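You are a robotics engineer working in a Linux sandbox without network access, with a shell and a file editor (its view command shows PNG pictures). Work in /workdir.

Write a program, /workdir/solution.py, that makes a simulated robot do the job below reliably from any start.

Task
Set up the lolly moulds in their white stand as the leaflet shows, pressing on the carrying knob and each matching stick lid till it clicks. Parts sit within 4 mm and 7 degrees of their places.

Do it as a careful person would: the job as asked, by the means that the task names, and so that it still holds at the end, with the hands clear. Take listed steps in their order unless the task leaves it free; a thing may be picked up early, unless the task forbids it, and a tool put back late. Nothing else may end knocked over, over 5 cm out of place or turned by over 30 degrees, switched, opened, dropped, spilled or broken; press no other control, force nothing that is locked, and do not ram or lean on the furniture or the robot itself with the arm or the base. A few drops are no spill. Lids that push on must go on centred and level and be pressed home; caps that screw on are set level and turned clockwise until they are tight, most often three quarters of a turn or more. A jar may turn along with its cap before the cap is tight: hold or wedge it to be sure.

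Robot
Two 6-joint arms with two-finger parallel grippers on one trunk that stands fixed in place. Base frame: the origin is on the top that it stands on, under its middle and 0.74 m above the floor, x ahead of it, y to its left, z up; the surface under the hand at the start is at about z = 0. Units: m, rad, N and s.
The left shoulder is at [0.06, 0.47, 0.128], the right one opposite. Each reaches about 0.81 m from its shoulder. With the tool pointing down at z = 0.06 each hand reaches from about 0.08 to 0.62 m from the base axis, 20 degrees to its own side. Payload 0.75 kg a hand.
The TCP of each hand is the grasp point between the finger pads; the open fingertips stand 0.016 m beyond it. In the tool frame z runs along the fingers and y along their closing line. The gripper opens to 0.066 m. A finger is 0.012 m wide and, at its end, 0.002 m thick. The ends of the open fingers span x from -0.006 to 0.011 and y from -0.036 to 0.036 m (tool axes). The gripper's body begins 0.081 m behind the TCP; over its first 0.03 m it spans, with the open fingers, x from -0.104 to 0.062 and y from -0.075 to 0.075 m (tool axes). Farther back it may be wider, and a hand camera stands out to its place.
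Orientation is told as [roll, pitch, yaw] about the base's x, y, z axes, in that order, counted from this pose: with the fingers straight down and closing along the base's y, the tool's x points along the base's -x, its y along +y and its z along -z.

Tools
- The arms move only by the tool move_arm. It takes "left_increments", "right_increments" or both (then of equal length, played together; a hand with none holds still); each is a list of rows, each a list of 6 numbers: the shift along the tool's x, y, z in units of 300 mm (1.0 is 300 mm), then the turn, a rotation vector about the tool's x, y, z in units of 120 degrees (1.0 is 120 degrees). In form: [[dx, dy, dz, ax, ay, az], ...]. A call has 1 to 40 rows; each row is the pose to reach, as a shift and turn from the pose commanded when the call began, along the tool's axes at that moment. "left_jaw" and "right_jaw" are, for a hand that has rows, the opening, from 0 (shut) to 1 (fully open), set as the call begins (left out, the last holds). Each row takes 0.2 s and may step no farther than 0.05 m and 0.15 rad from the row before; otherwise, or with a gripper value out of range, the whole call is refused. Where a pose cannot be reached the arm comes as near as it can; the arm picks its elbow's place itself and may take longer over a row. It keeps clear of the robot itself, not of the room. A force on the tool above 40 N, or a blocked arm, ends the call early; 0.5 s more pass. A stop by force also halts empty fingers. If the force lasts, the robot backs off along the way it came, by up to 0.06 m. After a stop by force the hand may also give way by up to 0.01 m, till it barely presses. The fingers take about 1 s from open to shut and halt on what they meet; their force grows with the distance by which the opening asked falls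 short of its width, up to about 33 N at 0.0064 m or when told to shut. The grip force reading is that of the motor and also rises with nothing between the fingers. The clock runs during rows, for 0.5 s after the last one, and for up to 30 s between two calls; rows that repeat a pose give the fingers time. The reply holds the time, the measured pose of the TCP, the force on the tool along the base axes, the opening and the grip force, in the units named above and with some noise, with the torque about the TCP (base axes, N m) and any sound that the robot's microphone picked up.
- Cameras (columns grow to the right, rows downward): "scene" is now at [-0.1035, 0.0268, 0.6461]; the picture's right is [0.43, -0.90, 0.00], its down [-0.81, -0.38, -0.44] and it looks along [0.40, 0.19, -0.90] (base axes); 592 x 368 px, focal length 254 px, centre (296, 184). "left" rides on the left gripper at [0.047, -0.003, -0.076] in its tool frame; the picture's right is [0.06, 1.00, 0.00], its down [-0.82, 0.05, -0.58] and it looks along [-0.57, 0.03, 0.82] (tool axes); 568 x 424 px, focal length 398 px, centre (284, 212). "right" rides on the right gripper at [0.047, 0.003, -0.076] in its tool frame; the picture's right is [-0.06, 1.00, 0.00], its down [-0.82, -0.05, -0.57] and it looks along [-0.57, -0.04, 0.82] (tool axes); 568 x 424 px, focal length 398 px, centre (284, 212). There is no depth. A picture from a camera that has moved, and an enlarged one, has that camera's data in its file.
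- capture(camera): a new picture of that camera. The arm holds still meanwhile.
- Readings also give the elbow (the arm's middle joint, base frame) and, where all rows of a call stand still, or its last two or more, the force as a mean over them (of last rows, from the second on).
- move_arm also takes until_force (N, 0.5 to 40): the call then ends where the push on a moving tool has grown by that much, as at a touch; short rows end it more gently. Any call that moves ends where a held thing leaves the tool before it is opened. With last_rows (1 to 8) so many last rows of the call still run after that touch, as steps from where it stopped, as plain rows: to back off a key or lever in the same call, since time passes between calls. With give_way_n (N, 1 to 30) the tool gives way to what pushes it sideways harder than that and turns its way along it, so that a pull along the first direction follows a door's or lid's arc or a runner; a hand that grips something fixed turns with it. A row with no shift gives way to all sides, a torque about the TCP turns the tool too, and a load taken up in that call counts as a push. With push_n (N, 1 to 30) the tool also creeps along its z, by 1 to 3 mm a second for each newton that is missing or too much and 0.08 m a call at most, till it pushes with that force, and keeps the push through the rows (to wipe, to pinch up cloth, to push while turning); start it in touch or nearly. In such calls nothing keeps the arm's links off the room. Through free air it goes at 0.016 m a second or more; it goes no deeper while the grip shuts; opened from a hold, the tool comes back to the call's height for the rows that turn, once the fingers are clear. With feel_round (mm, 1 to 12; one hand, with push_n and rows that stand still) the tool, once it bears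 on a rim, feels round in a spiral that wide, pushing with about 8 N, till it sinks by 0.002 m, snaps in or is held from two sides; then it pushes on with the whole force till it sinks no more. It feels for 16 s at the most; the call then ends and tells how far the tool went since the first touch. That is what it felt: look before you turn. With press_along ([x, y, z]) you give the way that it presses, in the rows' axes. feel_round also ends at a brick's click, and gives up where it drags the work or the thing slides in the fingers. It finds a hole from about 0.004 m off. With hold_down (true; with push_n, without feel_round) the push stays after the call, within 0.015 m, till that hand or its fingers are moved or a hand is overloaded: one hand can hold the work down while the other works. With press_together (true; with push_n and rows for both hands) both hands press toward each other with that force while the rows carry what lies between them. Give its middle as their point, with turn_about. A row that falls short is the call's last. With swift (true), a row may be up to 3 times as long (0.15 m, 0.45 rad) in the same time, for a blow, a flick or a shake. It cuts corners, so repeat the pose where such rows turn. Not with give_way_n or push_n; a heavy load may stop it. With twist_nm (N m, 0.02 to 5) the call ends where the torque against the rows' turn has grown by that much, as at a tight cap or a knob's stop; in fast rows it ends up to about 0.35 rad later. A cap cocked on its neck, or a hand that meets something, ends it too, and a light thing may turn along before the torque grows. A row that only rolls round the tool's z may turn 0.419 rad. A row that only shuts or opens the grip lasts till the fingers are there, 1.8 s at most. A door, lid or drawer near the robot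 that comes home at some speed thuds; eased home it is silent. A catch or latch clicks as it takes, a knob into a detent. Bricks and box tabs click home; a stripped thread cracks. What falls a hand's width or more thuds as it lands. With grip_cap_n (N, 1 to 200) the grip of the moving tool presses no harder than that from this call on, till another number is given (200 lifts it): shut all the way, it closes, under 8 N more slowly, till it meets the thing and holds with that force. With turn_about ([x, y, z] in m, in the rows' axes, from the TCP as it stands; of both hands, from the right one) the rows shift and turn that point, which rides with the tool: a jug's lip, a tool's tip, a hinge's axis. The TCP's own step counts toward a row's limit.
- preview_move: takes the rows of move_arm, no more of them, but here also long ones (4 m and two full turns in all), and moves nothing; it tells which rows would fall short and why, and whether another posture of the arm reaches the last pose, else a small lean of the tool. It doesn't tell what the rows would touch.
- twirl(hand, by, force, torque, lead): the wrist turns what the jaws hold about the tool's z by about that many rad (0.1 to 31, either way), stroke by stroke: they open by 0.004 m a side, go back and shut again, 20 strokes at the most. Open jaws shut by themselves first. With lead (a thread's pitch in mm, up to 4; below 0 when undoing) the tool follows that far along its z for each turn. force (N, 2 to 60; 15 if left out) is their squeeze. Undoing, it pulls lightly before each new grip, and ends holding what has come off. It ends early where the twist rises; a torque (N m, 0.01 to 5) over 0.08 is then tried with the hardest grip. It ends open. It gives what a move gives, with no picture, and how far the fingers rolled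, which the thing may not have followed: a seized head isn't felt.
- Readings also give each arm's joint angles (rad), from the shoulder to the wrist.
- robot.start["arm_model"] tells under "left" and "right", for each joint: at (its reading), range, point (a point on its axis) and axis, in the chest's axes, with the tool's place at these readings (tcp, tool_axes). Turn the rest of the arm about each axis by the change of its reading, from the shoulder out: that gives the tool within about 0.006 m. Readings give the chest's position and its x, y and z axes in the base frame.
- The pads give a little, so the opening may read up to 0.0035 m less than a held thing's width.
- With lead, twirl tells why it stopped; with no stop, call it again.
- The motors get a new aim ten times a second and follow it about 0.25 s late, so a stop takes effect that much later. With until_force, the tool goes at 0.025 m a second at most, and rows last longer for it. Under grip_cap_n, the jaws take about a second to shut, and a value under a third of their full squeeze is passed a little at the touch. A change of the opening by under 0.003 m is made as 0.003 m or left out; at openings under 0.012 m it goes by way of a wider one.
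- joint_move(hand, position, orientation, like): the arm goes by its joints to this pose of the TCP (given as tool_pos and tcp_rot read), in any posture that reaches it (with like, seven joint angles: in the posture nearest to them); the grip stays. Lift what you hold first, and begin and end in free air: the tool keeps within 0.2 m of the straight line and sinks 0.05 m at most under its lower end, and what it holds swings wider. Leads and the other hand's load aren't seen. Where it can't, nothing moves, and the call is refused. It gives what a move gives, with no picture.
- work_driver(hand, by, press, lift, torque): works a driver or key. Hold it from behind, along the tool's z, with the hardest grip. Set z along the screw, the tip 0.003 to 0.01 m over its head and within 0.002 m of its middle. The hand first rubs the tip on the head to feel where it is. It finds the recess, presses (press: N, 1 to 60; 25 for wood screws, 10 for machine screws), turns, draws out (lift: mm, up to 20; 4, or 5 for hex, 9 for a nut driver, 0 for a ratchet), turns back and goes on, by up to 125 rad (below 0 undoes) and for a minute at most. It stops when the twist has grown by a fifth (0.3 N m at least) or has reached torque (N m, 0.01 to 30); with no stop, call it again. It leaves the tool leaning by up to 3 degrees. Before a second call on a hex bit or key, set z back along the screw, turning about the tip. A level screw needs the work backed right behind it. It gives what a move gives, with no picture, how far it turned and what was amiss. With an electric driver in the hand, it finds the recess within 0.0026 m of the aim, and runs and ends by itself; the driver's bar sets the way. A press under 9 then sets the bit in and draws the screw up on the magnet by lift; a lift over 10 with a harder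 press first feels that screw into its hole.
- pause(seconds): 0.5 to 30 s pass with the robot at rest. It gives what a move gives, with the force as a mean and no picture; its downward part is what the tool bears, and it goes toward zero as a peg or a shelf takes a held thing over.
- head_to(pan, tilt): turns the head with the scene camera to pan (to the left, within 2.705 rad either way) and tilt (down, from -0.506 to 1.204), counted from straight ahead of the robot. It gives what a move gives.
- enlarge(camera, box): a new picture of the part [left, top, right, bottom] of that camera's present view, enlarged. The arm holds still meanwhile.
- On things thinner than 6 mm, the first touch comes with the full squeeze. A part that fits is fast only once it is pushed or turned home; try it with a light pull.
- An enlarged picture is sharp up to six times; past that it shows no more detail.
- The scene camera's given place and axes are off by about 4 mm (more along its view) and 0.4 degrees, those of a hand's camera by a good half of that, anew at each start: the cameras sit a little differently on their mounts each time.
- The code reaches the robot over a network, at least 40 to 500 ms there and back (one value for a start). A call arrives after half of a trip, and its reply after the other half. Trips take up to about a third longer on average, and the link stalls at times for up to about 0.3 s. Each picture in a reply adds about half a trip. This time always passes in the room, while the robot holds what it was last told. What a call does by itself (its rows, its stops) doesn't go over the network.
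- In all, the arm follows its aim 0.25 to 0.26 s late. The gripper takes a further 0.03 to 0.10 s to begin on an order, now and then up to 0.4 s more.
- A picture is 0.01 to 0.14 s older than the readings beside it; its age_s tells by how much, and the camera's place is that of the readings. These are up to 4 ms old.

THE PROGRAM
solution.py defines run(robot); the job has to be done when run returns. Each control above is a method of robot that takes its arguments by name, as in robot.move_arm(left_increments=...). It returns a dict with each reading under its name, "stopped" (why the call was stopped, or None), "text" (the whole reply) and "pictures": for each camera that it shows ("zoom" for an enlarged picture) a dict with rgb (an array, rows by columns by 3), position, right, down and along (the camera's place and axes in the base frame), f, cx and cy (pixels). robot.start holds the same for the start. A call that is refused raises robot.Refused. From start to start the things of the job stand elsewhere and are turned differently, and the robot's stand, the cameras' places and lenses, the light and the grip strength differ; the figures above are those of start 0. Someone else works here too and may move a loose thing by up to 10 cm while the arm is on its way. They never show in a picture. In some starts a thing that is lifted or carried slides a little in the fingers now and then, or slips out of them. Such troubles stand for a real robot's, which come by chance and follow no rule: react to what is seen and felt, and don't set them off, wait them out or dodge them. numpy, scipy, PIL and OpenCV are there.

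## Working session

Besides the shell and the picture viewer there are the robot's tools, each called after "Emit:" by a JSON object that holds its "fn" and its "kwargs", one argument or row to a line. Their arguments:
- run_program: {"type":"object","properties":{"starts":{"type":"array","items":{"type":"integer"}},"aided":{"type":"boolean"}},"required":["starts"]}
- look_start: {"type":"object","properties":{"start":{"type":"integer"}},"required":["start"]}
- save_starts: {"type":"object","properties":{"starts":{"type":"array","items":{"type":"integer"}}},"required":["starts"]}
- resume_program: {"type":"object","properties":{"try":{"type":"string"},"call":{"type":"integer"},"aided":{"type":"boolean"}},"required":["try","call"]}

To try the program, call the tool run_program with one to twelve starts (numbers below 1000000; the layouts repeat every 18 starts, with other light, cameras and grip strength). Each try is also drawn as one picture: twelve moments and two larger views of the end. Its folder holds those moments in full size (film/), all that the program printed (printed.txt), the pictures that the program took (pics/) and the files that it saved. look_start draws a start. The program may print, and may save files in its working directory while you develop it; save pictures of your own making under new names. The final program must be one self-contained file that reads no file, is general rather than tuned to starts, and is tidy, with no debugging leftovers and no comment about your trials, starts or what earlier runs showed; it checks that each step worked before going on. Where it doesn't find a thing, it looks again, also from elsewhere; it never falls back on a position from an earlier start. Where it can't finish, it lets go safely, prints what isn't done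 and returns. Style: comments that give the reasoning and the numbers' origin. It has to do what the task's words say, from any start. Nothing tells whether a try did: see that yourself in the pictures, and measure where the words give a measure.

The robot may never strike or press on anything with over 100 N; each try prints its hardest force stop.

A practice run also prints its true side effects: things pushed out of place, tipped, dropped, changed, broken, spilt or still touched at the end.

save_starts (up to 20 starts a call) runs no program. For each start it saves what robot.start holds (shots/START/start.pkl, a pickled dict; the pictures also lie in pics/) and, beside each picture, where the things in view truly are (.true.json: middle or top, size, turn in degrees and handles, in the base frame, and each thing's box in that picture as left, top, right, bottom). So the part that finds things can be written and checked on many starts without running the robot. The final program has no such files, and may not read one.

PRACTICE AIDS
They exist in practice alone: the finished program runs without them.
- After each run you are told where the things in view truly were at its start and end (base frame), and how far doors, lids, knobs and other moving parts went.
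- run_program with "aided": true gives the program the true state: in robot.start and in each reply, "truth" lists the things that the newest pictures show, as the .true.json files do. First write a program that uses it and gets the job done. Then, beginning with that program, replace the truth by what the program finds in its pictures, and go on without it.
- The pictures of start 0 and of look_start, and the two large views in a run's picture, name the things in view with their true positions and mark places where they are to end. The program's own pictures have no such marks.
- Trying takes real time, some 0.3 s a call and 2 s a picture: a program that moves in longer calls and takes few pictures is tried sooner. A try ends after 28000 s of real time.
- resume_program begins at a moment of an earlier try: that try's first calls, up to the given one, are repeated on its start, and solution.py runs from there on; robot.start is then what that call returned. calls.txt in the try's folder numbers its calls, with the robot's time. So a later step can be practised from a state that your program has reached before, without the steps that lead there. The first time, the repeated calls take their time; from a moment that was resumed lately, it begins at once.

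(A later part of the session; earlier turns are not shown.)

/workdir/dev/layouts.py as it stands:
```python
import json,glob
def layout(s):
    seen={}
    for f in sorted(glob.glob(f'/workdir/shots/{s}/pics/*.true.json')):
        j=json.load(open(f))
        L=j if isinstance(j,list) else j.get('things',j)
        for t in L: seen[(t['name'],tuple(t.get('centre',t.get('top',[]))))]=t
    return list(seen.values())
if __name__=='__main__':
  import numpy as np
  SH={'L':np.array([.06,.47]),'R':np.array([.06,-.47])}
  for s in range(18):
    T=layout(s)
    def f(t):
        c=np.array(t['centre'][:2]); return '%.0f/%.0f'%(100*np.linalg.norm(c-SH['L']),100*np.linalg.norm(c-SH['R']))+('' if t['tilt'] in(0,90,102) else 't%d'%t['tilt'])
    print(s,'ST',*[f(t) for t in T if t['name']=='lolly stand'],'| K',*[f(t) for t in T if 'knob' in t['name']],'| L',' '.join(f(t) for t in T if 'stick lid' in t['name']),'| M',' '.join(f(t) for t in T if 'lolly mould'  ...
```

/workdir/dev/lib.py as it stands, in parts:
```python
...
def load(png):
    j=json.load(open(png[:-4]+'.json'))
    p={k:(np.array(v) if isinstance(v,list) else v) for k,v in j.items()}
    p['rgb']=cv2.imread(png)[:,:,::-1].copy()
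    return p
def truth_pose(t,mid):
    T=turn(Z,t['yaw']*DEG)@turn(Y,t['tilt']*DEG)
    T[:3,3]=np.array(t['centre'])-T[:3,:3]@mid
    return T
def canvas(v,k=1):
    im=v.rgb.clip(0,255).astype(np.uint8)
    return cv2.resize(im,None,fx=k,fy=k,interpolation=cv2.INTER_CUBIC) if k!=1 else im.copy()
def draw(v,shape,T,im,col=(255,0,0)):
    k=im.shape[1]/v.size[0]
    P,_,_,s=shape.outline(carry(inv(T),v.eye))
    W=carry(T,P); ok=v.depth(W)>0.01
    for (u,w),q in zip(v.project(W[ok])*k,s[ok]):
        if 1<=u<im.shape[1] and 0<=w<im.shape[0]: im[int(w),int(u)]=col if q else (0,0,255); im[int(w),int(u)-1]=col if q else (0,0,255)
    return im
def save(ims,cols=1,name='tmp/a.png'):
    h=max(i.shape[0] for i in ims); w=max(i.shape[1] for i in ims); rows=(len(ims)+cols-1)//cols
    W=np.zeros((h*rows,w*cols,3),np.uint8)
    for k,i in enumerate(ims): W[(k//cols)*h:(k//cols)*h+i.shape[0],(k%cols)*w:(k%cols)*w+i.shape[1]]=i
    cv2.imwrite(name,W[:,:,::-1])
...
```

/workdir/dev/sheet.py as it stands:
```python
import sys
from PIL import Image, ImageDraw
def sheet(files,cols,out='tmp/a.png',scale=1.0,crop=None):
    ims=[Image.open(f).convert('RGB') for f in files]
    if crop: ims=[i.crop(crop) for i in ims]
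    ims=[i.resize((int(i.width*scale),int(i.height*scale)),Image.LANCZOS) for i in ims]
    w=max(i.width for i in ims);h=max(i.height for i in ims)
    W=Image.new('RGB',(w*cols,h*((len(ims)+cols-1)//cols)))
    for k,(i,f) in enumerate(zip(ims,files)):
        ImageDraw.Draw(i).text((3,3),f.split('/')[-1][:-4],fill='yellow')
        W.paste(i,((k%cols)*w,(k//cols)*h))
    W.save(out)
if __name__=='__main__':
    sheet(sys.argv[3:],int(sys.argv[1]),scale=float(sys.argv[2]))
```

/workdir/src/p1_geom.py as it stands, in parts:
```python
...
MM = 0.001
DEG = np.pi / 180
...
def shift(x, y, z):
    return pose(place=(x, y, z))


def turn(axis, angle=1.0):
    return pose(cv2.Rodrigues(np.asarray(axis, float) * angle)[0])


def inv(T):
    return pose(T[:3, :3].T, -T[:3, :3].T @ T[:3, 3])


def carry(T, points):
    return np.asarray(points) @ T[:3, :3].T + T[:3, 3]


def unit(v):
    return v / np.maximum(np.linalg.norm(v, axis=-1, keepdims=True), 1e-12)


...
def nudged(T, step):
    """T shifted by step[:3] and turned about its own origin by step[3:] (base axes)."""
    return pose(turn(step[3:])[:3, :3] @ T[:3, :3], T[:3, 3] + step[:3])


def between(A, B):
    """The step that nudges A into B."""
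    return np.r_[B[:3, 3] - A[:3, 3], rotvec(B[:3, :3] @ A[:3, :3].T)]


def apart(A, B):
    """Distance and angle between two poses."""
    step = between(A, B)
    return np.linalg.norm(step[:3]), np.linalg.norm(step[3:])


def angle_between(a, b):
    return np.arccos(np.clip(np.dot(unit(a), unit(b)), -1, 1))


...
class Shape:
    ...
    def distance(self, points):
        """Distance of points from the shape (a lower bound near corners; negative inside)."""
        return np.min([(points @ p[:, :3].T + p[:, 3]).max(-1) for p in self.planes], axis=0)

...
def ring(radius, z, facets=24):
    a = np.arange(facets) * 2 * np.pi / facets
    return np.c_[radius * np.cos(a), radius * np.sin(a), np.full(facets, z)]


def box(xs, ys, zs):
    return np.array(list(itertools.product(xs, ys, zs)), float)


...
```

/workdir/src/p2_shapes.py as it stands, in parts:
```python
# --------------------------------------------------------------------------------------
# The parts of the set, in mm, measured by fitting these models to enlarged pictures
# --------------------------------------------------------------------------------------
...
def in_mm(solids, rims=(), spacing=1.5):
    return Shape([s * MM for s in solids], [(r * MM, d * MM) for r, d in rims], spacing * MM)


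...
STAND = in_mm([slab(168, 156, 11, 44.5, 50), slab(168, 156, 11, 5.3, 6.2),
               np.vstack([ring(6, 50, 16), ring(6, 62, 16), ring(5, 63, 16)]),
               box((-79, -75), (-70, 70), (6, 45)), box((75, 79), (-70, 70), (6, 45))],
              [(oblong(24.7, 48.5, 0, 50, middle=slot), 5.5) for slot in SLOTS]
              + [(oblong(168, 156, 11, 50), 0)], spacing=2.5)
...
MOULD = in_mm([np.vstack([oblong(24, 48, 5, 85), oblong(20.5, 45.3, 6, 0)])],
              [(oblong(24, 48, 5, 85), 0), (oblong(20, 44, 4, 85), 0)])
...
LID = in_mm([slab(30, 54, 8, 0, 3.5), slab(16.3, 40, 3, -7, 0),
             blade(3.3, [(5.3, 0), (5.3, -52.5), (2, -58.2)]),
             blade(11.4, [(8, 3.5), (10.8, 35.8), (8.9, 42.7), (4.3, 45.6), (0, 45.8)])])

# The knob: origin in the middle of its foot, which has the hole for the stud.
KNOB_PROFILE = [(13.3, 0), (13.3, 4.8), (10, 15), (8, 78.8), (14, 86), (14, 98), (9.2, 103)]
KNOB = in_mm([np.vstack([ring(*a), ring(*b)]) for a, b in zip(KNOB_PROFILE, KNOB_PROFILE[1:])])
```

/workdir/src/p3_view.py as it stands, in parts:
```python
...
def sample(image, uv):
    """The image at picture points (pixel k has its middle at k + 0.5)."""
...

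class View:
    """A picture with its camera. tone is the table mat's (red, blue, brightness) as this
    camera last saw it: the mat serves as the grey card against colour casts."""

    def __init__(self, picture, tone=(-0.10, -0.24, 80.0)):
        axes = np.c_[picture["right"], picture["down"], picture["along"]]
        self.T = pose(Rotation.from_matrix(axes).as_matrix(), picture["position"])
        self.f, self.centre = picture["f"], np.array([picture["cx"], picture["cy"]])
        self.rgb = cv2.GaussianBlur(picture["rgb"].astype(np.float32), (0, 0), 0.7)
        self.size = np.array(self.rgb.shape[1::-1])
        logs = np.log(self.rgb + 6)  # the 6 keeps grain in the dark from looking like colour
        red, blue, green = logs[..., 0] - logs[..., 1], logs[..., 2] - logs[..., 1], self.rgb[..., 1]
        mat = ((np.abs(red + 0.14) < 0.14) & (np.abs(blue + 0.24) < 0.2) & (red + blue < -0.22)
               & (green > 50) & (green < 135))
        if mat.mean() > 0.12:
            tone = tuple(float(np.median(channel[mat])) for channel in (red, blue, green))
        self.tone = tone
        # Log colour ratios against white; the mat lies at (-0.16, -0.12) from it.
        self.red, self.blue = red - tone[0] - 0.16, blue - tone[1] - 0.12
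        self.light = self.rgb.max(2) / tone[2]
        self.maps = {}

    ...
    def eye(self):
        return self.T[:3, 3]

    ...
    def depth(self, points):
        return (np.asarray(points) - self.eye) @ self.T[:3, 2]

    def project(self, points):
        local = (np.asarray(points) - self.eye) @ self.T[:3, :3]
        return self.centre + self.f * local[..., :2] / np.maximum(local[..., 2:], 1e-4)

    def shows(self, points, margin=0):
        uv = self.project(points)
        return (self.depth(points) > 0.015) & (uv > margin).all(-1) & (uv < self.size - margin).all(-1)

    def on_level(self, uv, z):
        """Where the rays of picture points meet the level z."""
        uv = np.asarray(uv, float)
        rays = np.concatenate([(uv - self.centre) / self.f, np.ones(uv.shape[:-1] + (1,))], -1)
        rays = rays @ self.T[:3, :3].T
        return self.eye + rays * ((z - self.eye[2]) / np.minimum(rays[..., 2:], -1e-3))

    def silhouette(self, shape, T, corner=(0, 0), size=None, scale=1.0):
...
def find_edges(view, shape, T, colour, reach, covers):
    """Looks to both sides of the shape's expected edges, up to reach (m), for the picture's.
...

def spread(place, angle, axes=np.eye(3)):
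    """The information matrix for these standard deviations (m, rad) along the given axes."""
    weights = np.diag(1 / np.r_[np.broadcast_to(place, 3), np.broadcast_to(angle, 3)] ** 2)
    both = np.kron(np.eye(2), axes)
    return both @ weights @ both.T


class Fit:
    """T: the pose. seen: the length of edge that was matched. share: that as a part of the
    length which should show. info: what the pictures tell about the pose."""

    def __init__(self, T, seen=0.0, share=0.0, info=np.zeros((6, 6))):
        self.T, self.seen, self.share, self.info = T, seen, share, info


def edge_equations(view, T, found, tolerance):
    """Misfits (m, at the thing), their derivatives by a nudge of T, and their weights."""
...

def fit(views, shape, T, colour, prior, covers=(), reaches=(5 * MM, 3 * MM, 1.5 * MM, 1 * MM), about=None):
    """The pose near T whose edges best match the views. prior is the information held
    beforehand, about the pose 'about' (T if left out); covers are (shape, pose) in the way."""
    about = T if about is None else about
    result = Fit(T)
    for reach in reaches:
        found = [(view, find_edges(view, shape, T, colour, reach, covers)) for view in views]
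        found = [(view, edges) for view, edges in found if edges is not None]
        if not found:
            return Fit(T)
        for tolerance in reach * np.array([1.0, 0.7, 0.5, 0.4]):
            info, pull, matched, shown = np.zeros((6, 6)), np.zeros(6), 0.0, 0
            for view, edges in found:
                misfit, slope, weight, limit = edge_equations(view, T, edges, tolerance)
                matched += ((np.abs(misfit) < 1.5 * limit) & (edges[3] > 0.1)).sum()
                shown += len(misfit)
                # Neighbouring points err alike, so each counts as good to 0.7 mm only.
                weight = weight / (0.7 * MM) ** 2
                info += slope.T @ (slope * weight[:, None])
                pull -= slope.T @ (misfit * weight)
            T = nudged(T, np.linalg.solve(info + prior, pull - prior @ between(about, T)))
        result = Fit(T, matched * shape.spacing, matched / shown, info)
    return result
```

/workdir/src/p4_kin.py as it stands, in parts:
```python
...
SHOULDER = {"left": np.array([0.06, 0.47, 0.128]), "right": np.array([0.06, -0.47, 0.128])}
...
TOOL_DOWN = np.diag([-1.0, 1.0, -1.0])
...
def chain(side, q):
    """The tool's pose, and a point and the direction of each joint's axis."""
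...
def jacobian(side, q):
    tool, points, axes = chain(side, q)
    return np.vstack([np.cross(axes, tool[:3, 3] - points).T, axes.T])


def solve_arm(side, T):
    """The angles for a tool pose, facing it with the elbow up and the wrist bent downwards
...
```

View /workdir/tmp/a.png

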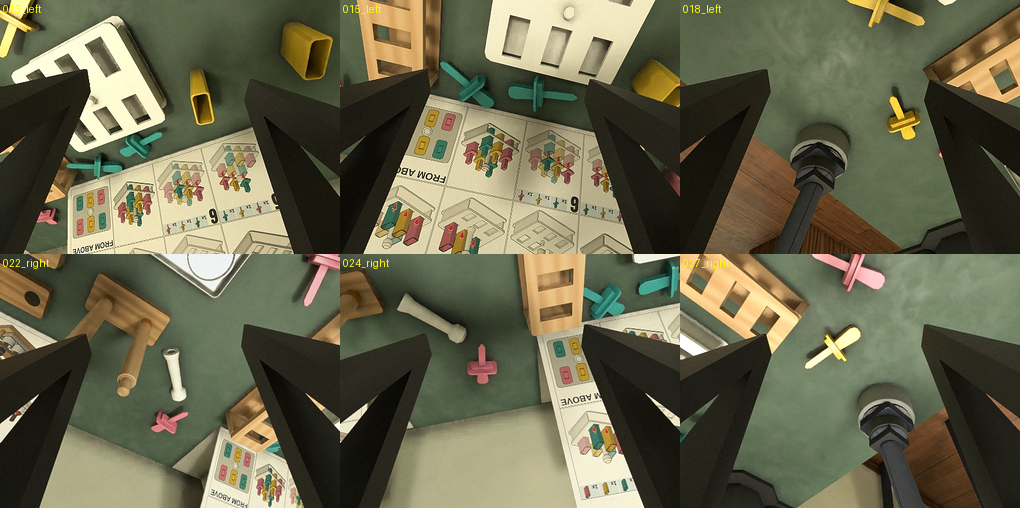

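```bash
cd /workdir && python3 - <<'E'
s=open('src/p2_shapes.py').read()
s=s[:s.index("# The knob: origin")]+'''# The knob: origin in the middle of its foot, which has the hole for the stud.
KNOB_PROFILE = [(13.3, 0), (13.3, 4.8), (10, 15), (8, 78.8), (14, 86), (14, 98), (9.2, 103)]
KNOB = in_mm([np.vstack([ring(*a), ring(*b)]) for a, b in zip(KNOB_PROFILE, KNOB_PROFILE[1:])])


def lying(shape, tilted, foot=0.0):
    """The shape's pose when it is tilted so, with its middle over the origin."""
    x, y, _ = carry(tilted, shape.middle)
    return shift(-x, -y, foot - carry(tilted, np.vstack(shape.corners))[:, 2].min()) @ tilted


def resting(shape, tilted, period, foot=0.0):
    """One way to rest, at every 10 degrees of yaw up to the shape's symmetry."""
    return [turn(Z, yaw * DEG) @ lying(shape, tilted, foot) for yaw in range(0, period, 10)]


class Kind:
    """rests: the poses to look for. slack: how far (m, rad) a true rest may differ from those
    in height and tilt; things that lie may lean on a neighbour, those that stand don't."""

    def __init__(self, name, shape, rests, slack):
        self.name, self.shape, self.rests, self.slack = name, shape, rests, slack


LEVEL = np.eye(4)
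stand_kind = Kind("stand", STAND, resting(STAND, LEVEL, 180, foot=5.3 * MM), (0.1 * MM, 0.1 * DEG))
knob_kind = Kind("knob", KNOB, resting(KNOB, turn(Y, 90 * DEG), 360) + [lying(KNOB, LEVEL)],
                 (1.0 * MM, 1.5 * DEG))
mould_kind = Kind("mould", MOULD, resting(MOULD, LEVEL, 180) + resting(MOULD, turn(Y, 91 * DEG), 360)
                  + resting(MOULD, turn(X, 91 * DEG), 360), (0.3 * MM, 0.5 * DEG))
# A lid lies on its plate and handle with the stick in the air, or stands in the drying holder.
lid_kind = Kind("lid", LID, resting(LID, turn(Y, 102 * DEG), 360) + resting(LID, LEVEL, 180, foot=12 * MM),
                (2.0 * MM, 6 * DEG))


# --------------------------------------------------------------------------------------
# The hand, in mm along the tool's axes, from the robot's data and from pictures of it
# --------------------------------------------------------------------------------------

FULL_GAP, FINGERTIP = 66 * MM, 16 * MM
FINGERS = {s: in_mm([np.vstack([box((-2.1, 7.9), (0, 1.7 * s), [16.1]),
                                box((-24, 20), (6 * s, 28.5 * s), [-45])])], spacing=1.0)
           for s in (1, -1)}
JAWS = {s: [FINGERS[s].corners[0], box((-26, 24), (3 * s, 34 * s), (-81, -45)) * MM] for s in (1, -1)}
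HAND_BODY = [corners * MM for corners in (
    box((-22, 22), (-75, 75), (-125, -81)),     # the rail of the jaws
    box((-35, 35), (-25, 25), (-235, -81)),     # motor and wrist
    box((-104, -25), (-23, 23), (-150, -85)),   # the bracket on the far side from the camera
    box((36, 62), (-12, 12), (-97, -72)))]      # the camera


def skin(corners, spacing):
    """Points all over the hull of the corners."""
    points = []
    for a, b, c in corners[ConvexHull(corners).simplices]:
        n = int(max(np.linalg.norm(b - a), np.linalg.norm(c - a)) / spacing * 1.5) + 1
        points += [a + (b - a) * i / n + (c - a) * j / n for i in range(n + 1) for j in range(n + 1 - i)]
    points = np.vstack([corners, points])
    return points[np.unique(np.round(points / spacing), axis=0, return_index=True)[1]]


JAW_SKIN = {s: np.vstack([skin(JAWS[s][0], 4 * MM), skin(JAWS[s][1], 7 * MM)]) for s in (1, -1)}
BODY_SKIN = np.vstack([skin(corners, 9 * MM) for corners in HAND_BODY])


def hand_points(gap):
    return np.vstack([JAW_SKIN[s] + s * gap / 2 * Y for s in (1, -1)] + [BODY_SKIN])
'''
open('src/p2_shapes.py','w').write(s)
E
cat > src/p5_world.py <<'E'


# --------------------------------------------------------------------------------------
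# Searching a picture for a part by its silhouette
# --------------------------------------------------------------------------------------

PITCH = 2 * MM  # the size of a pixel, at the part, in which silhouettes are compared


def covered(view, covers, corner=(0, 0), size=None, scale=1.0):
    size = view.size if size is None else size
    mask = np.zeros((int(size[1]), int(size[0])), np.uint8)
    for shape, T in covers:
        mask |= view.silhouette(shape, T, corner, size, scale)
    return mask


class Patch:
    """The picture round a point, at PITCH, as a map of where a colour speaks for a part (+1)
    and where the bare mat speaks against it (-1). What is covered or unseen says nothing."""

    def __init__(self, view, colour, point, radius, covers):
        self.view, self.point = view, point
        self.scale = view.depth(point) / view.f / PITCH
        self.half = int(radius / PITCH)
        self.uv = view.project(point)
        self.corner = self.uv - self.half / self.scale
        self.size = (2 * self.half, 2 * self.half)
        grid = self.corner + (np.dstack(np.meshgrid(*[np.arange(2 * self.half)] * 2)) + 0.5) / self.scale
        self.open = ((grid > 0) & (grid < view.size)).all(2) & (
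            covered(view, covers, self.corner, self.size, self.scale) == 0)
        self.own, self.mat = (sample(view.colour(name), grid) * self.open for name in (colour, "mat"))
        self.vote = 1.3 * self.own - 0.7 * self.mat - 0.3 * self.open.astype(np.float32)

    def support(self, shape, T):
        """The parts of the silhouette that show at all, that have the colour, and that are mat."""
        mask = self.view.silhouette(shape, T, self.corner, self.size, self.scale) > 0
        return [layer[mask].sum() / max(mask.sum(), 1) for layer in (self.open, self.own, self.mat)]

    def slide(self, shape, T):
        """The best place, on its level, for the shape turned as in T: score, area and pose."""
        mask = self.view.silhouette(shape, T, self.corner, self.size, self.scale)
        wider = cv2.dilate(mask, np.ones((9, 9), np.uint8))
        x, y, w, h = cv2.boundingRect(wider)
        if not mask.any():
            return 0.0, 1, T
        inner = mask[y:y + h, x:x + w].astype(np.float32)
        rim = wider[y:y + h, x:x + w] - inner
        # Where the colour runs on past the outline, the silhouette is only part of something.
        score = (cv2.matchTemplate(self.vote, inner, cv2.TM_CCORR)
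                 - cv2.matchTemplate(self.own, rim, cv2.TM_CCORR) * 0.6 * inner.sum() / max(rim.sum(), 1))
        _, best, _, at = cv2.minMaxLoc(score)
        moved = self.view.on_level(self.uv + (np.array(at) - (x, y)) / self.scale, self.point[2])
        return best, inner.sum(), shift(*(moved - self.point)) @ T


def candidates(view, kind, colour, covers, region):
    """Rest poses whose silhouettes suit the picture, as (score, pose), best first. Silhouettes
    change with the line of sight, so they are drawn anew for each cell that shows the colour."""
    cell = 0.06
    free = view.colour(colour) * (1 - cv2.dilate(covered(view, covers), np.ones((5, 5), np.uint8)))
    rows, columns = np.nonzero(cv2.erode(free, np.ones((2, 2), np.uint8)) > 0.5)
    points = view.on_level(np.c_[columns, rows] + 0.5, 0.03)
    points = points[region(points)]
    cells, which = np.unique(np.round(points[:, :2] / cell), axis=0, return_inverse=True)
    found = []
    for k in range(len(cells)):
        inside = points[which.ravel() == k]
        if len(inside) * (view.depth(inside[0]) / view.f) ** 2 < (14 * MM) ** 2:
            continue
        patch = Patch(view, colour, inside.mean(0), kind.shape.radius + 0.045, covers)
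        trials = []
        for rest in kind.rests:
            middle = view.on_level(patch.uv, carry(rest, kind.shape.middle)[2])
            patch.point = middle
            trials.append(patch.slide(kind.shape, shift(middle[0], middle[1], 0) @ rest))
        trials.sort(key=lambda trial: -trial[0])
        found += [(score, T) for score, area, T in trials[:8] if score > 0.3 * area]
    distinct = []
    for score, T in sorted(found, key=lambda trial: -trial[0]):
        if all(d > 0.012 or a > 25 * DEG for d, a in (apart(T, other) for _, other in distinct)):
            distinct.append((score, T))
    return distinct


# --------------------------------------------------------------------------------------
# The world: one Kalman filter over the joints' offsets, the cameras' mounts and the parts
# --------------------------------------------------------------------------------------

UNKNOWNS = 6 * 23  # two arms, three cameras, four fingers and fourteen parts


def lever(arm):
    """Takes a shift and turn at one point to those at a point that lies 'arm' from it."""
    return np.block([[np.eye(3), np.cross(arm, np.eye(3))], [np.zeros((3, 3)), np.eye(3)]])


def variance(place, angle, axes=np.eye(3)):
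    """The covariance for these standard deviations (m, rad) along the given axes."""
    both = np.kron(np.eye(2), axes)
    return both @ np.diag(np.r_[np.broadcast_to(place, 3), np.broadcast_to(angle, 3)] ** 2) @ both.T


class Body:
    """Anything whose pose T, in the axes of its carrier, the filter estimates."""

    def __init__(self, world, T=LEVEL, carrier=None):
        self.rows = slice(6 * len(world.bodies), 6 * len(world.bodies) + 6)
        self.T, self.carrier = T, carrier
        world.bodies.append(self)

    def pose(self):
        return self.T if self.carrier is None else self.carrier.pose() @ self.T

    def slope(self, point):
        """How each unknown shifts and turns the body, taken at a point that rides on it."""
        J, axes = np.zeros((6, UNKNOWNS)), np.eye(3)
        if self.carrier is not None:
            J, axes = self.carrier.slope(point), self.carrier.pose()[:3, :3]
        J[:, self.rows] = lever(point - self.pose()[:3, 3]) @ np.kron(np.eye(2), axes)
        return J

    def correct(self, step):
        self.T = nudged(self.T, step)


class Tool(Body):
    """The true tool: the joints stand where they read, plus offsets that stay all but constant."""

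    def __init__(self, world, side):
        super().__init__(world)
        self.side, self.read, self.offset = side, np.zeros(6), np.zeros(6)

    def pose(self):
        return chain(self.side, self.read + self.offset)[0]

    def slope(self, point):
        J = np.zeros((6, UNKNOWNS))
        J[:, self.rows] = lever(point - self.pose()[:3, 3]) @ jacobian(self.side, self.read + self.offset)
        return J

    def correct(self, step):
        self.offset = self.offset + step


class Thing(Body):
    """A part of the set, or a finger. T is None while its place isn't known."""

    def __init__(self, world, kind, colour, T=None, carrier=None):
        super().__init__(world, T, carrier)
        self.kind, self.shape, self.colour = kind, kind.shape, colour

    def __str__(self):
        return f"{self.colour} {self.kind.name}"

    def middle(self):
        return carry(self.pose(), self.shape.middle)

    def correct(self, step):
        if self.T is not None:
            super().correct(step)

    def play(self):
        """How far it may have been shifted unnoticed, in its carrier's axes."""
        if self.kind.name == "finger":
            return np.zeros((6, 6))
        if self.carrier is not None:
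            return variance(3 * MM, 6 * DEG)
        rise, tilt = self.kind.slack
        return variance((5 * MM, 5 * MM, rise), (tilt, tilt, 6 * DEG))


def on_table(points):
    """The part of the top that the arms reach."""
    return (points[..., 0] > -0.06) & (points[..., 0] < 0.72) & (np.abs(points[..., 1]) < 0.68)


class World:
    def __init__(self, start):
        self.bodies, self.P = [], np.zeros((UNKNOWNS, UNKNOWNS))
        self.tools, self.cameras, self.fingers, self.mounts = {}, {"scene": Body(self)}, {}, {}
        for side in SHOULDER:
            tool = self.tools[side] = Tool(self, side)
            self.mounts[side] = inv(read_pose(start, side)) @ camera_pose(start["pictures"][side])
            self.cameras[side] = Body(self, self.mounts[side], tool)
            self.fingers[side] = {s: Thing(self, Kind("finger", FINGERS[s], [], None), "black", LEVEL, tool)
                                  for s in (1, -1)}
        self.stand, self.knob = Thing(self, stand_kind, "white"), Thing(self, knob_kind, "white")
        self.things = [self.stand, self.knob] + [
            Thing(self, kind, colour) for kind in (mould_kind, lid_kind)
            for colour in ("teal", "yellow", "pink") for _ in range(2)]

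    def doubt_all(self):
        """The errors that the robot's data give for its joints and cameras."""
        self.P[:] = 0
        for name, camera in self.cameras.items():
            size = 1.0 if name == "scene" else 0.6
            self.loosen(camera, size ** 2 * variance((4 * MM, 4 * MM, 6 * MM), 0.4 * DEG, camera.T[:3, :3]))
        for tool in self.tools.values():
            self.loosen(tool, np.diag(np.array([1, 1.5, 1.5, 2.5, 2.5, 3]) * DEG) ** 2)
        for thing in self.known():
            self.loosen(thing, thing.play())

    def loosen(self, body, covariance):
        self.P[body.rows, body.rows] += covariance

    def put(self, thing, T, carrier=None, covariance=None):
        """Starts a thing's estimate afresh at T (base frame; None if it is lost)."""
        thing.T, thing.carrier = T if carrier is None else inv(carrier.pose()) @ T, carrier
        self.P[thing.rows] = self.P[:, thing.rows] = 0
        self.loosen(thing, thing.play() if covariance is None else covariance)

    def known(self):
        return [thing for thing in self.things if thing.T is not None]

    def enter(self, view):
        """Puts the arm of a hand's camera where it stood for this view, and the view where it truly was."""
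        if view.name in self.tools:
            self.tools[view.name].read = view.read
            self.set_gap(view.name, view.gap)
        view.T = self.cameras[view.name].pose()

    def set_gap(self, side, gap):
        for s, finger in self.fingers[side].items():
            finger.T = shift(0, s * gap / 2, 0)

    def covers(self, view, thing=None, point=None):
        """What may hide the point (or anything) in this view, the thing itself apart."""
        others = self.known() + [f for side in self.fingers for f in self.fingers[side].values()
                                 if view.live or side == view.name]
        covers = [(other.shape, other.pose()) for other in others if other is not thing]
        if point is None:
            return covers
        way, reach = unit(point - view.eye), thing.shape.radius + 0.01
        offsets = [carry(T, shape.middle) - view.eye for shape, T in covers]
        return [cover for cover, offset in zip(covers, offsets)
                if np.linalg.norm(np.cross(offset, way)) < cover[0].radius + reach]

    def support(self, view, thing, T):
        """As Patch.support, for the thing at T; only what stands nearer the camera covers it."""
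        middle = carry(T, thing.shape.middle)
        if view.depth(middle) < 0.03:
            return 0.0, 0.0, 0.0
        nearer = [(shape, U) for shape, U in self.covers(view, thing, middle)
                  if view.depth(carry(U, shape.middle)) < view.depth(middle) + 0.02]
        return Patch(view, thing.colour, middle, 1.4 * thing.shape.radius, nearer).support(thing.shape, T)

    def sight(self, view, thing):
        """Measures a known thing in a view and corrects everything by it. Gives the fit, or
        None if too little of the thing was found there."""
        T, middle = thing.pose(), thing.middle()
        if not view.shows(middle, -60):
            return None
        H = thing.slope(T[:3, 3]) - self.cameras[view.name].slope(T[:3, 3])
        # Even a perfect fit errs by a third of a pixel, and by what the shape leaves out.
        floor = variance(0.15 * MM + 0.3 * view.depth(middle) / view.f, 0.3 * DEG)
        tight = H @ self.P @ H.T + floor
        loose = tight + H[:, thing.rows] @ thing.play() @ H[:, thing.rows].T
        covers = self.covers(view, thing, middle)
        start, across = T, view.T[:3, :2]
        doubt = np.sqrt(np.trace(across.T @ tight[:3, :3] @ across))
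        if doubt > 5 * MM and thing.carrier is None:
            patch = Patch(view, thing.colour, middle, thing.shape.radius + 0.015 + 2.5 * doubt, covers)
            start = patch.slide(thing.shape, T)[2]
        found = fit(view, thing.shape, start, thing.colour, np.linalg.inv(loose), covers, about=T)
        shown, own, mat = self.support(view, thing, found.T)
        if found.seen < 0.04 or found.share < 0.45 or mat > 0.2 * shown or own < 0.4 * shown:
            return None

        # The fit was free to follow a thing that had shifted. If it agrees with the filter
        # (chi-square with six degrees of freedom), the thing is taken to have stayed.
        evidence = (np.linalg.inv(loose) + found.info) @ between(T, found.T)
        after = {stayed: np.linalg.inv(np.linalg.inv(S) + found.info)
                 for stayed, S in ((True, tight), (False, loose))}
        stayed = bool(evidence @ (after[False] - after[True]) @ evidence < 30)
        if not stayed:
            self.loosen(thing, thing.play())
        before = tight if stayed else loose
        gain = self.P @ H.T @ np.linalg.inv(before)
        step = gain @ after[stayed] @ evidence
        self.P -= gain @ (before - after[stayed]) @ gain.T
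        for body in self.bodies:
            body.correct(step[body.rows])
        view.T = self.cameras[view.name].pose()
        found.stayed = stayed
        return found

    def observe(self, view, things):
        """Sights the things, those first that show best, and gives the fits by thing."""
        self.enter(view)
        order = sorted(things, key=lambda thing: np.linalg.norm(
            view.project(thing.middle()) - view.size * (0.5, 0.3)) / thing.shape.radius)
        fits = {thing: self.sight(view, thing) for thing in order}
        return {thing: found for thing, found in fits.items() if found}

    def refutes(self, view, thing):
        """Does the view show the bare mat where the thing should be?"""
        shown, own, mat = self.support(view, thing, thing.pose())
        return mat > 0.12 and mat > 0.35 * shown and mat > own

    def search(self, view, others=(), region=on_table):
        """Looks in a view for the things whose places aren't known. The other views must
        not refute a find; that rules out the pictures of parts on the leaflet."""
        for kind in (stand_kind, mould_kind, lid_kind, knob_kind):
            for colour in ("white", "teal", "yellow", "pink"):
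                lost = [t for t in self.things if t.T is None and (t.kind, t.colour) == (kind, colour)]
                if not lost:
                    continue
                self.enter(view)
                finds, covers = [], self.covers(view)
                for _, T in candidates(view, kind, colour, covers, region)[:12]:
                    lost[0].carrier = None
                    prior = np.linalg.inv(lost[0].play() + variance(1.5 * MM, 0.4 * DEG))
                    found = fit(view, kind.shape, T, colour, prior, covers)
                    shown, own, mat = self.support(view, lost[0], found.T)
                    if found.share > 0.55 and shown > 0.45 and own > 0.6 * shown and mat < 0.12 * shown:
                        finds.append(found)
                for found in sorted(finds, key=lambda f: -f.share * f.seen):
                    if lost and self.plausible(lost[0], found.T, view, others):
                        self.put(lost.pop(0), found.T)

    def plausible(self, thing, T, view, others):
        inner = carry(T, np.array([corners.mean(0) for corners in thing.shape.corners]))
        if any(other.shape.distance(carry(inv(other.pose()), inner)).min() < 2 * MM for other in self.known()):
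            return False
        against = False
        for other in others:
            self.enter(other)
            shown, own, mat = self.support(other, thing, T)
            against |= mat > 0.15 and mat > 0.4 * shown
        self.enter(view)
        return not against
E
python3 - <<'E'
import re
s=open('/workdir/src/p3_view.py').read()
s=s.replace('''class View:
    """A picture with its camera. tone''','''def camera_pose(picture):
    axes = np.c_[picture["right"], picture["down"], picture["along"]]
    return pose(Rotation.from_matrix(axes).as_matrix(), picture["position"])


class View:
    """A picture with its camera. tone''')
s=s.replace('''        axes = np.c_[picture["right"], picture["down"], picture["along"]]
        self.T = pose(Rotation.from_matrix(axes).as_matrix(), picture["position"])
        self.f''','''        self.T = camera_pose(picture)
        self.f''')
s=s[:s.index('def spread(')]+s[s.index('class Fit:'):]
s=s[:s.index('def fit(')]+'''def fit(view, shape, T, colour, prior, covers=(), about=None):
    """The pose near T whose edges best match the view. prior is the information held
    beforehand, about the pose 'about' (T if left out); covers are (shape, pose) in the way."""
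    about = T if about is None else about
    for reach in (6 * MM, 3.5 * MM, 2 * MM, 1 * MM):
        edges = find_edges(view, shape, T, colour, reach, covers)
        if edges is None:
            return Fit(T)
        for tolerance in reach * np.array([1.0, 0.6, 0.4]):
            misfit, slope, weight, limit = edge_equations(view, T, edges, tolerance)
            # Neighbouring points err alike, so each counts as good to 0.7 mm or a pixel only.
            weight = weight / np.maximum(0.7 * MM, view.depth(T[:3, 3]) / view.f) ** 2
            info = slope.T @ (slope * weight[:, None])
            pull = -slope.T @ (misfit * weight) - prior @ between(about, T)
            T = nudged(T, np.linalg.solve(info + prior, pull))
    matched = (np.abs(misfit) < 1.5 * limit) & (edges[3] > 0.1)
    return Fit(T, matched.sum() * shape.spacing, matched.mean(), info)
'''
open('/workdir/src/p3_view.py','w').write(s)
s=open('/workdir/src/p4_kin.py').read()
s+='''

def read_pose(reply, side):
    turned = Rotation.from_euler("xyz", reply[side + "_tcp_rot"]).as_matrix()
    return pose(turned @ TOOL_DOWN, reply[side + "_tool_pos"])
'''
open('/workdir/src/p4_kin.py','w').write(s)
E
cat > dev/det.py <<'E'
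import sys,time; sys.path[:0]=['dev']
from lib import *
from layouts import layout
def mosaic(tiles):
    p=dict(tiles[0]); a,b,c,d=[t['rgb'] for t in tiles]; p['rgb']=np.hstack([np.vstack([a,b]),np.vstack([c,d])]); return p
def getviews(d,s):
    st=pickle.load(open(f'shots/{s%18}/start.pkl','rb'))
    W=World(st)
    v=View(mosaic([load(f) for f in sorted(glob.glob(d+'/pics/*_zoom.png'))[:4]])); v.name='scene'; v.live=False
    W.cameras['scene'].T=v.T
    hs=[]
    for f in sorted(glob.glob(d+'/pics/*.png')):
        for side in SHOULDER:
            if f.endswith(side+'.png') and '000_' not in f:
                h=View(load(f)); h.name=side; h.live=False; h.gap=0.066; h.read=solve_arm(side,h.T@inv(W.mounts[side])); hs.append(h)
    return W,v,hs
def report(W,s):
    L=layout(s%18); out=[]
    for t in W.things:
        if t.T is None: out.append(f'{t}:MISSING'); continue
        nm={'stand':'lolly stand','knob':'carrying knob','mould':t.colour+' lolly mould','lid':t.colour+' stick lid'}[t.kind.name]
        e=min((t.middle()-np.array(x['centre']) for x in L if x['name']==nm),key=np.linalg.norm)*1000
        x=min((x for x in L if x['name']==nm),key=lambda x:np.linalg.norm(t.middle()-x['centre']))
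        U=truth_pose(x,t.shape.middle); a=angle_between(U[:3,2],t.pose()[:3,2])/DEG if t.kind.name!='knob' else 0
        b=angle_between(U[:3,1],t.pose()[:3,1])/DEG if t.kind.name!='knob' else 0; b=min(b,180-b)
        out.append('%.1f'%np.linalg.norm(e[:2] if t is W.stand else e)+(f'({t} {a:.0f},{b:.0f})' if max(a,b)>4 or np.linalg.norm(e)>15 else ''))
    return ' '.join(out)
if __name__=='__main__':
  for s in map(int,sys.argv[1:]):
    W,v,hs=getviews(f'runs/007_start{s}',s)
    t0=time.time(); W.search(v); print(s,'%.1fs'%(time.time()-t0),report(W,s))
    im=canvas(v)
    for t in W.known(): draw(v,t.shape,t.pose(),im)
    save([im])
E
python3 dev/det.py 0 1 2 3 4 5 6 7 8
```

```text
0 12.7s 3.8 809.9(white knob 0,0) 9.0 7.5 9.0 9.2 10.7 10.7 4.7 5.9 5.6 5.6 6.3(pink lid 4,17) 5.7
1 17.2s 7.1 7.9 8.7 7.7 8.2 3.4(yellow mould 1,8) 7.7 6.7 7.9 6.4 5.6 6.7 4.1 4.2
2 18.2s 8.4 834.1(white knob 0,0) 8.2 9.3 9.7 8.4 6.2 7.9 6.7 7.6 6.2 8.2 5.0 6.6
3 14.0s 2.9 4.1 5.3 1.8 5.4 5.4 3.2 4.1 2.4 2.7 3.8 2.5 2.1(pink lid 1,15) 2.8
4 14.9s 2.2 5.4 4.8 3.4 7.3 6.8 5.2 9.5 5.4 4.6 5.7(yellow lid 2,15) 3.0 4.1(pink lid 6,17) 5.8
5 14.4s 7.8 1.8 8.3 7.2 6.2 8.4 8.4 7.4 3.1 4.5 4.9(yellow lid 1,8) 3.1 1.4 2.6
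6 16.3s 2.4 4.8 5.8 5.9 6.5 6.9 5.9 5.9 4.1 3.9 4.4 3.8 4.0 4.0(pink lid 1,5)
7 15.2s 2.9 4.5 8.1 7.2 6.9 6.0 8.3 5.9 5.1 5.9 6.1 5.0 5.3 5.9(pink lid 1,7)
8 16.0s 7.3 188.9(white knob 0,0) 7.4 6.0 6.4 6.1 7.2 7.2 7.2 7.1 yellow lid:MISSING yellow lid:MISSING 8.2 7.7
```

```bash
cd /workdir && cat > tmp/t.py <<'E'
import sys; sys.path[:0]=['dev']
from det import *
ims=[]
for s in (8,0):
    W,v,hs=getviews(f'runs/007_start{s}',s); W.search(v)
    im=canvas(v)
    for t in W.known(): draw(v,t.shape,t.pose(),im)
    m=np.dstack([v.colour('yellow')+v.colour('white'),v.colour('mat')*0.5+v.colour('yellow')+v.colour('white'),v.colour('wood')*0.6+v.colour('white')]).clip(0,1)*255
    ims+= [im[:520,200:1100],m.astype(np.uint8)[:520,200:1100]]
save(ims,2)
E
python3 tmp/t.py
```

```text
(no output)
```

View /workdir/tmp/a.png

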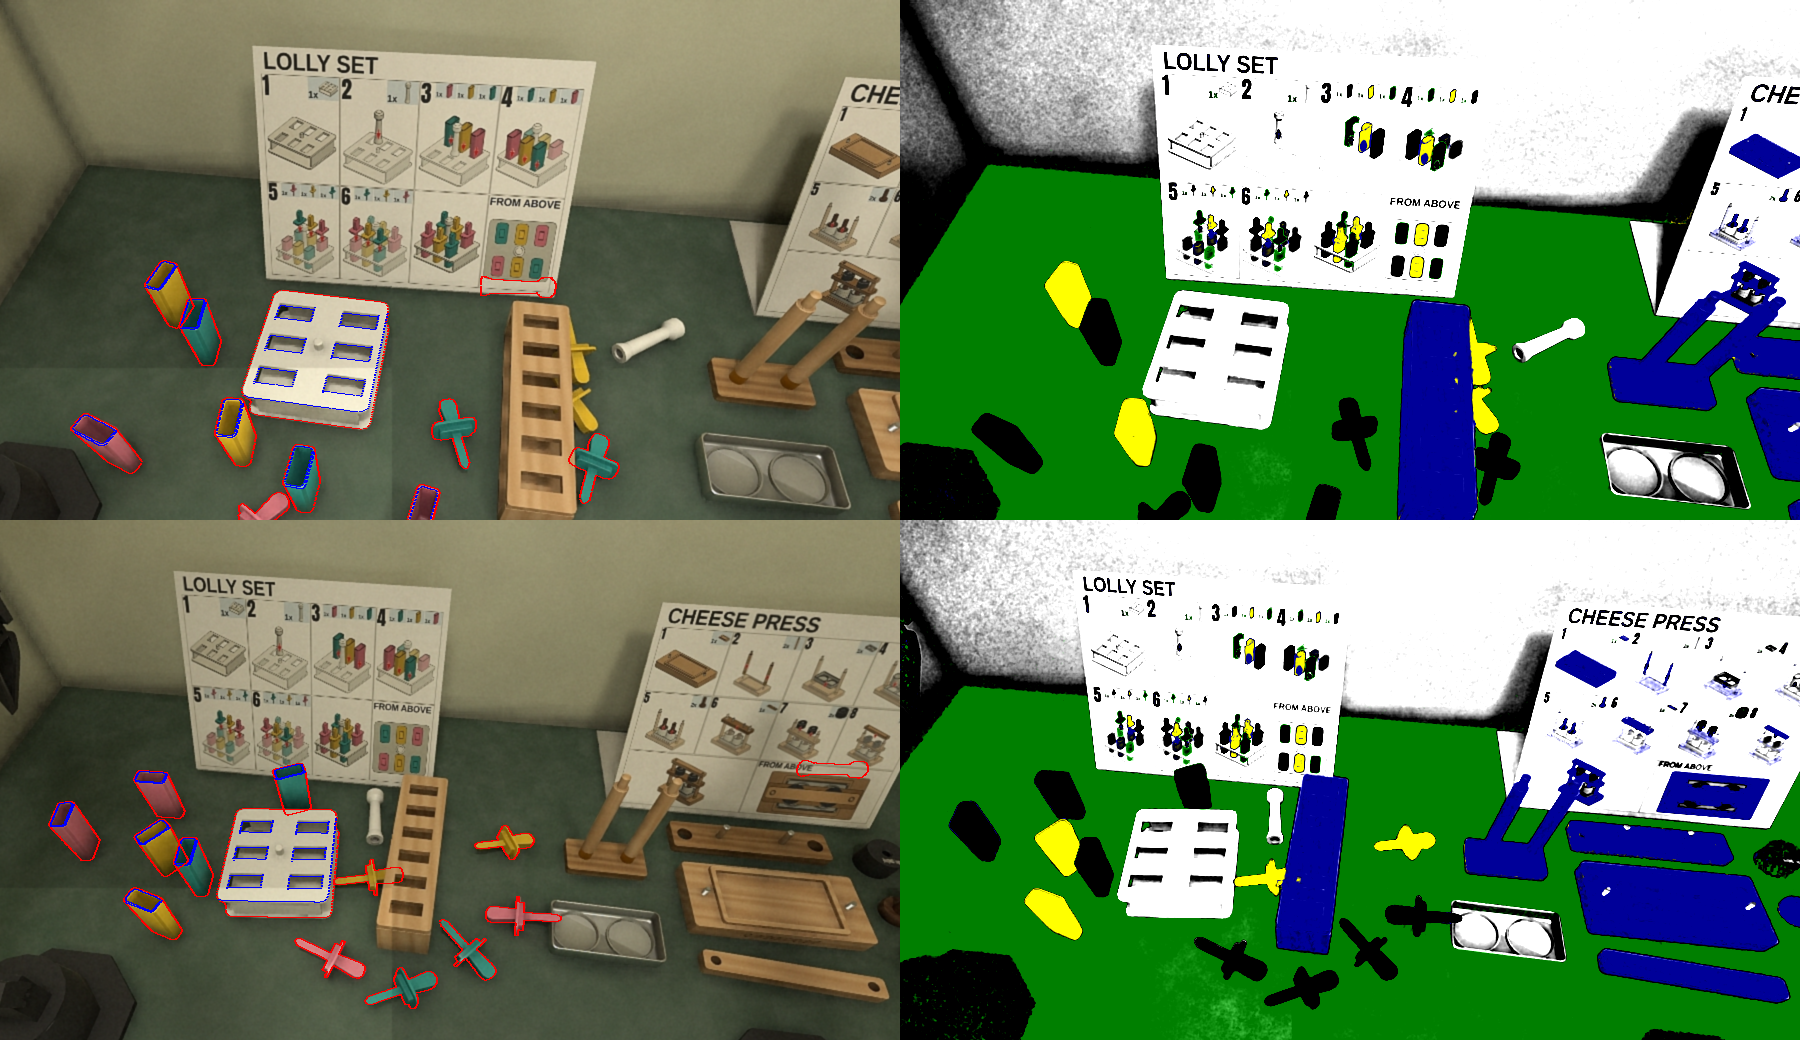

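```bash
cd /workdir && python3 dev/sheet.py 3 1.0 runs/007_start8/pics/0[12]*_right.png runs/007_start0/pics/0[12]*_right.png; python3 - <<'E'
import sys; sys.path[:0]=['/workdir/dev']
from layouts import layout
for s in range(18):
    for t in layout(s):
        if ('lid' in t['name'] and t['tilt'] not in(102,103)) or (s in(0,8) and 'hold' in t['name']): print(s,t['name'],t['centre'],t['yaw'],t['tilt'],t['size'] if 'hold' in t['name'] else '')
print({t['name'] for t in layout(8)})
E
```

```text
0 yellow stick lid [0.327, 0.09, 0.015] -74.0 91 
6 pink stick lid [0.33, -0.17, 0.064] 0.0 0 
8 yellow stick lid [0.382, -0.177, 0.021] -124.0 107 
8 yellow stick lid [0.305, -0.168, 0.022] -97.0 107 
8 drying holder [0.272, -0.124, 0.035] -91.0 0 [0.072, 0.276, 0.07]
9 teal stick lid [0.32, -0.211, 0.015] 88.0 91 
10 pink stick lid [0.334, -0.11, 0.064] 20.0 0 
11 teal stick lid [0.279, -0.106, 0.015] -137.0 91 
13 pink stick lid [0.471, -0.047, 0.014] -161.0 84 
14 teal stick lid [0.282, -0.088, 0.015] 128.0 91 
16 yellow stick lid [0.405, -0.03, 0.016] 91.0 94 
17 yellow stick lid [0.47, -0.14, 0.015] 121.0 91 
{'yellow stick lid', 'carrying knob', 'drying holder', 'pink stick lid', 'lolly set leaflet', 'lolly stand', 'teal stick lid', 'yellow lolly mould', 'teal lolly mould', 'pink lolly mould'}
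```

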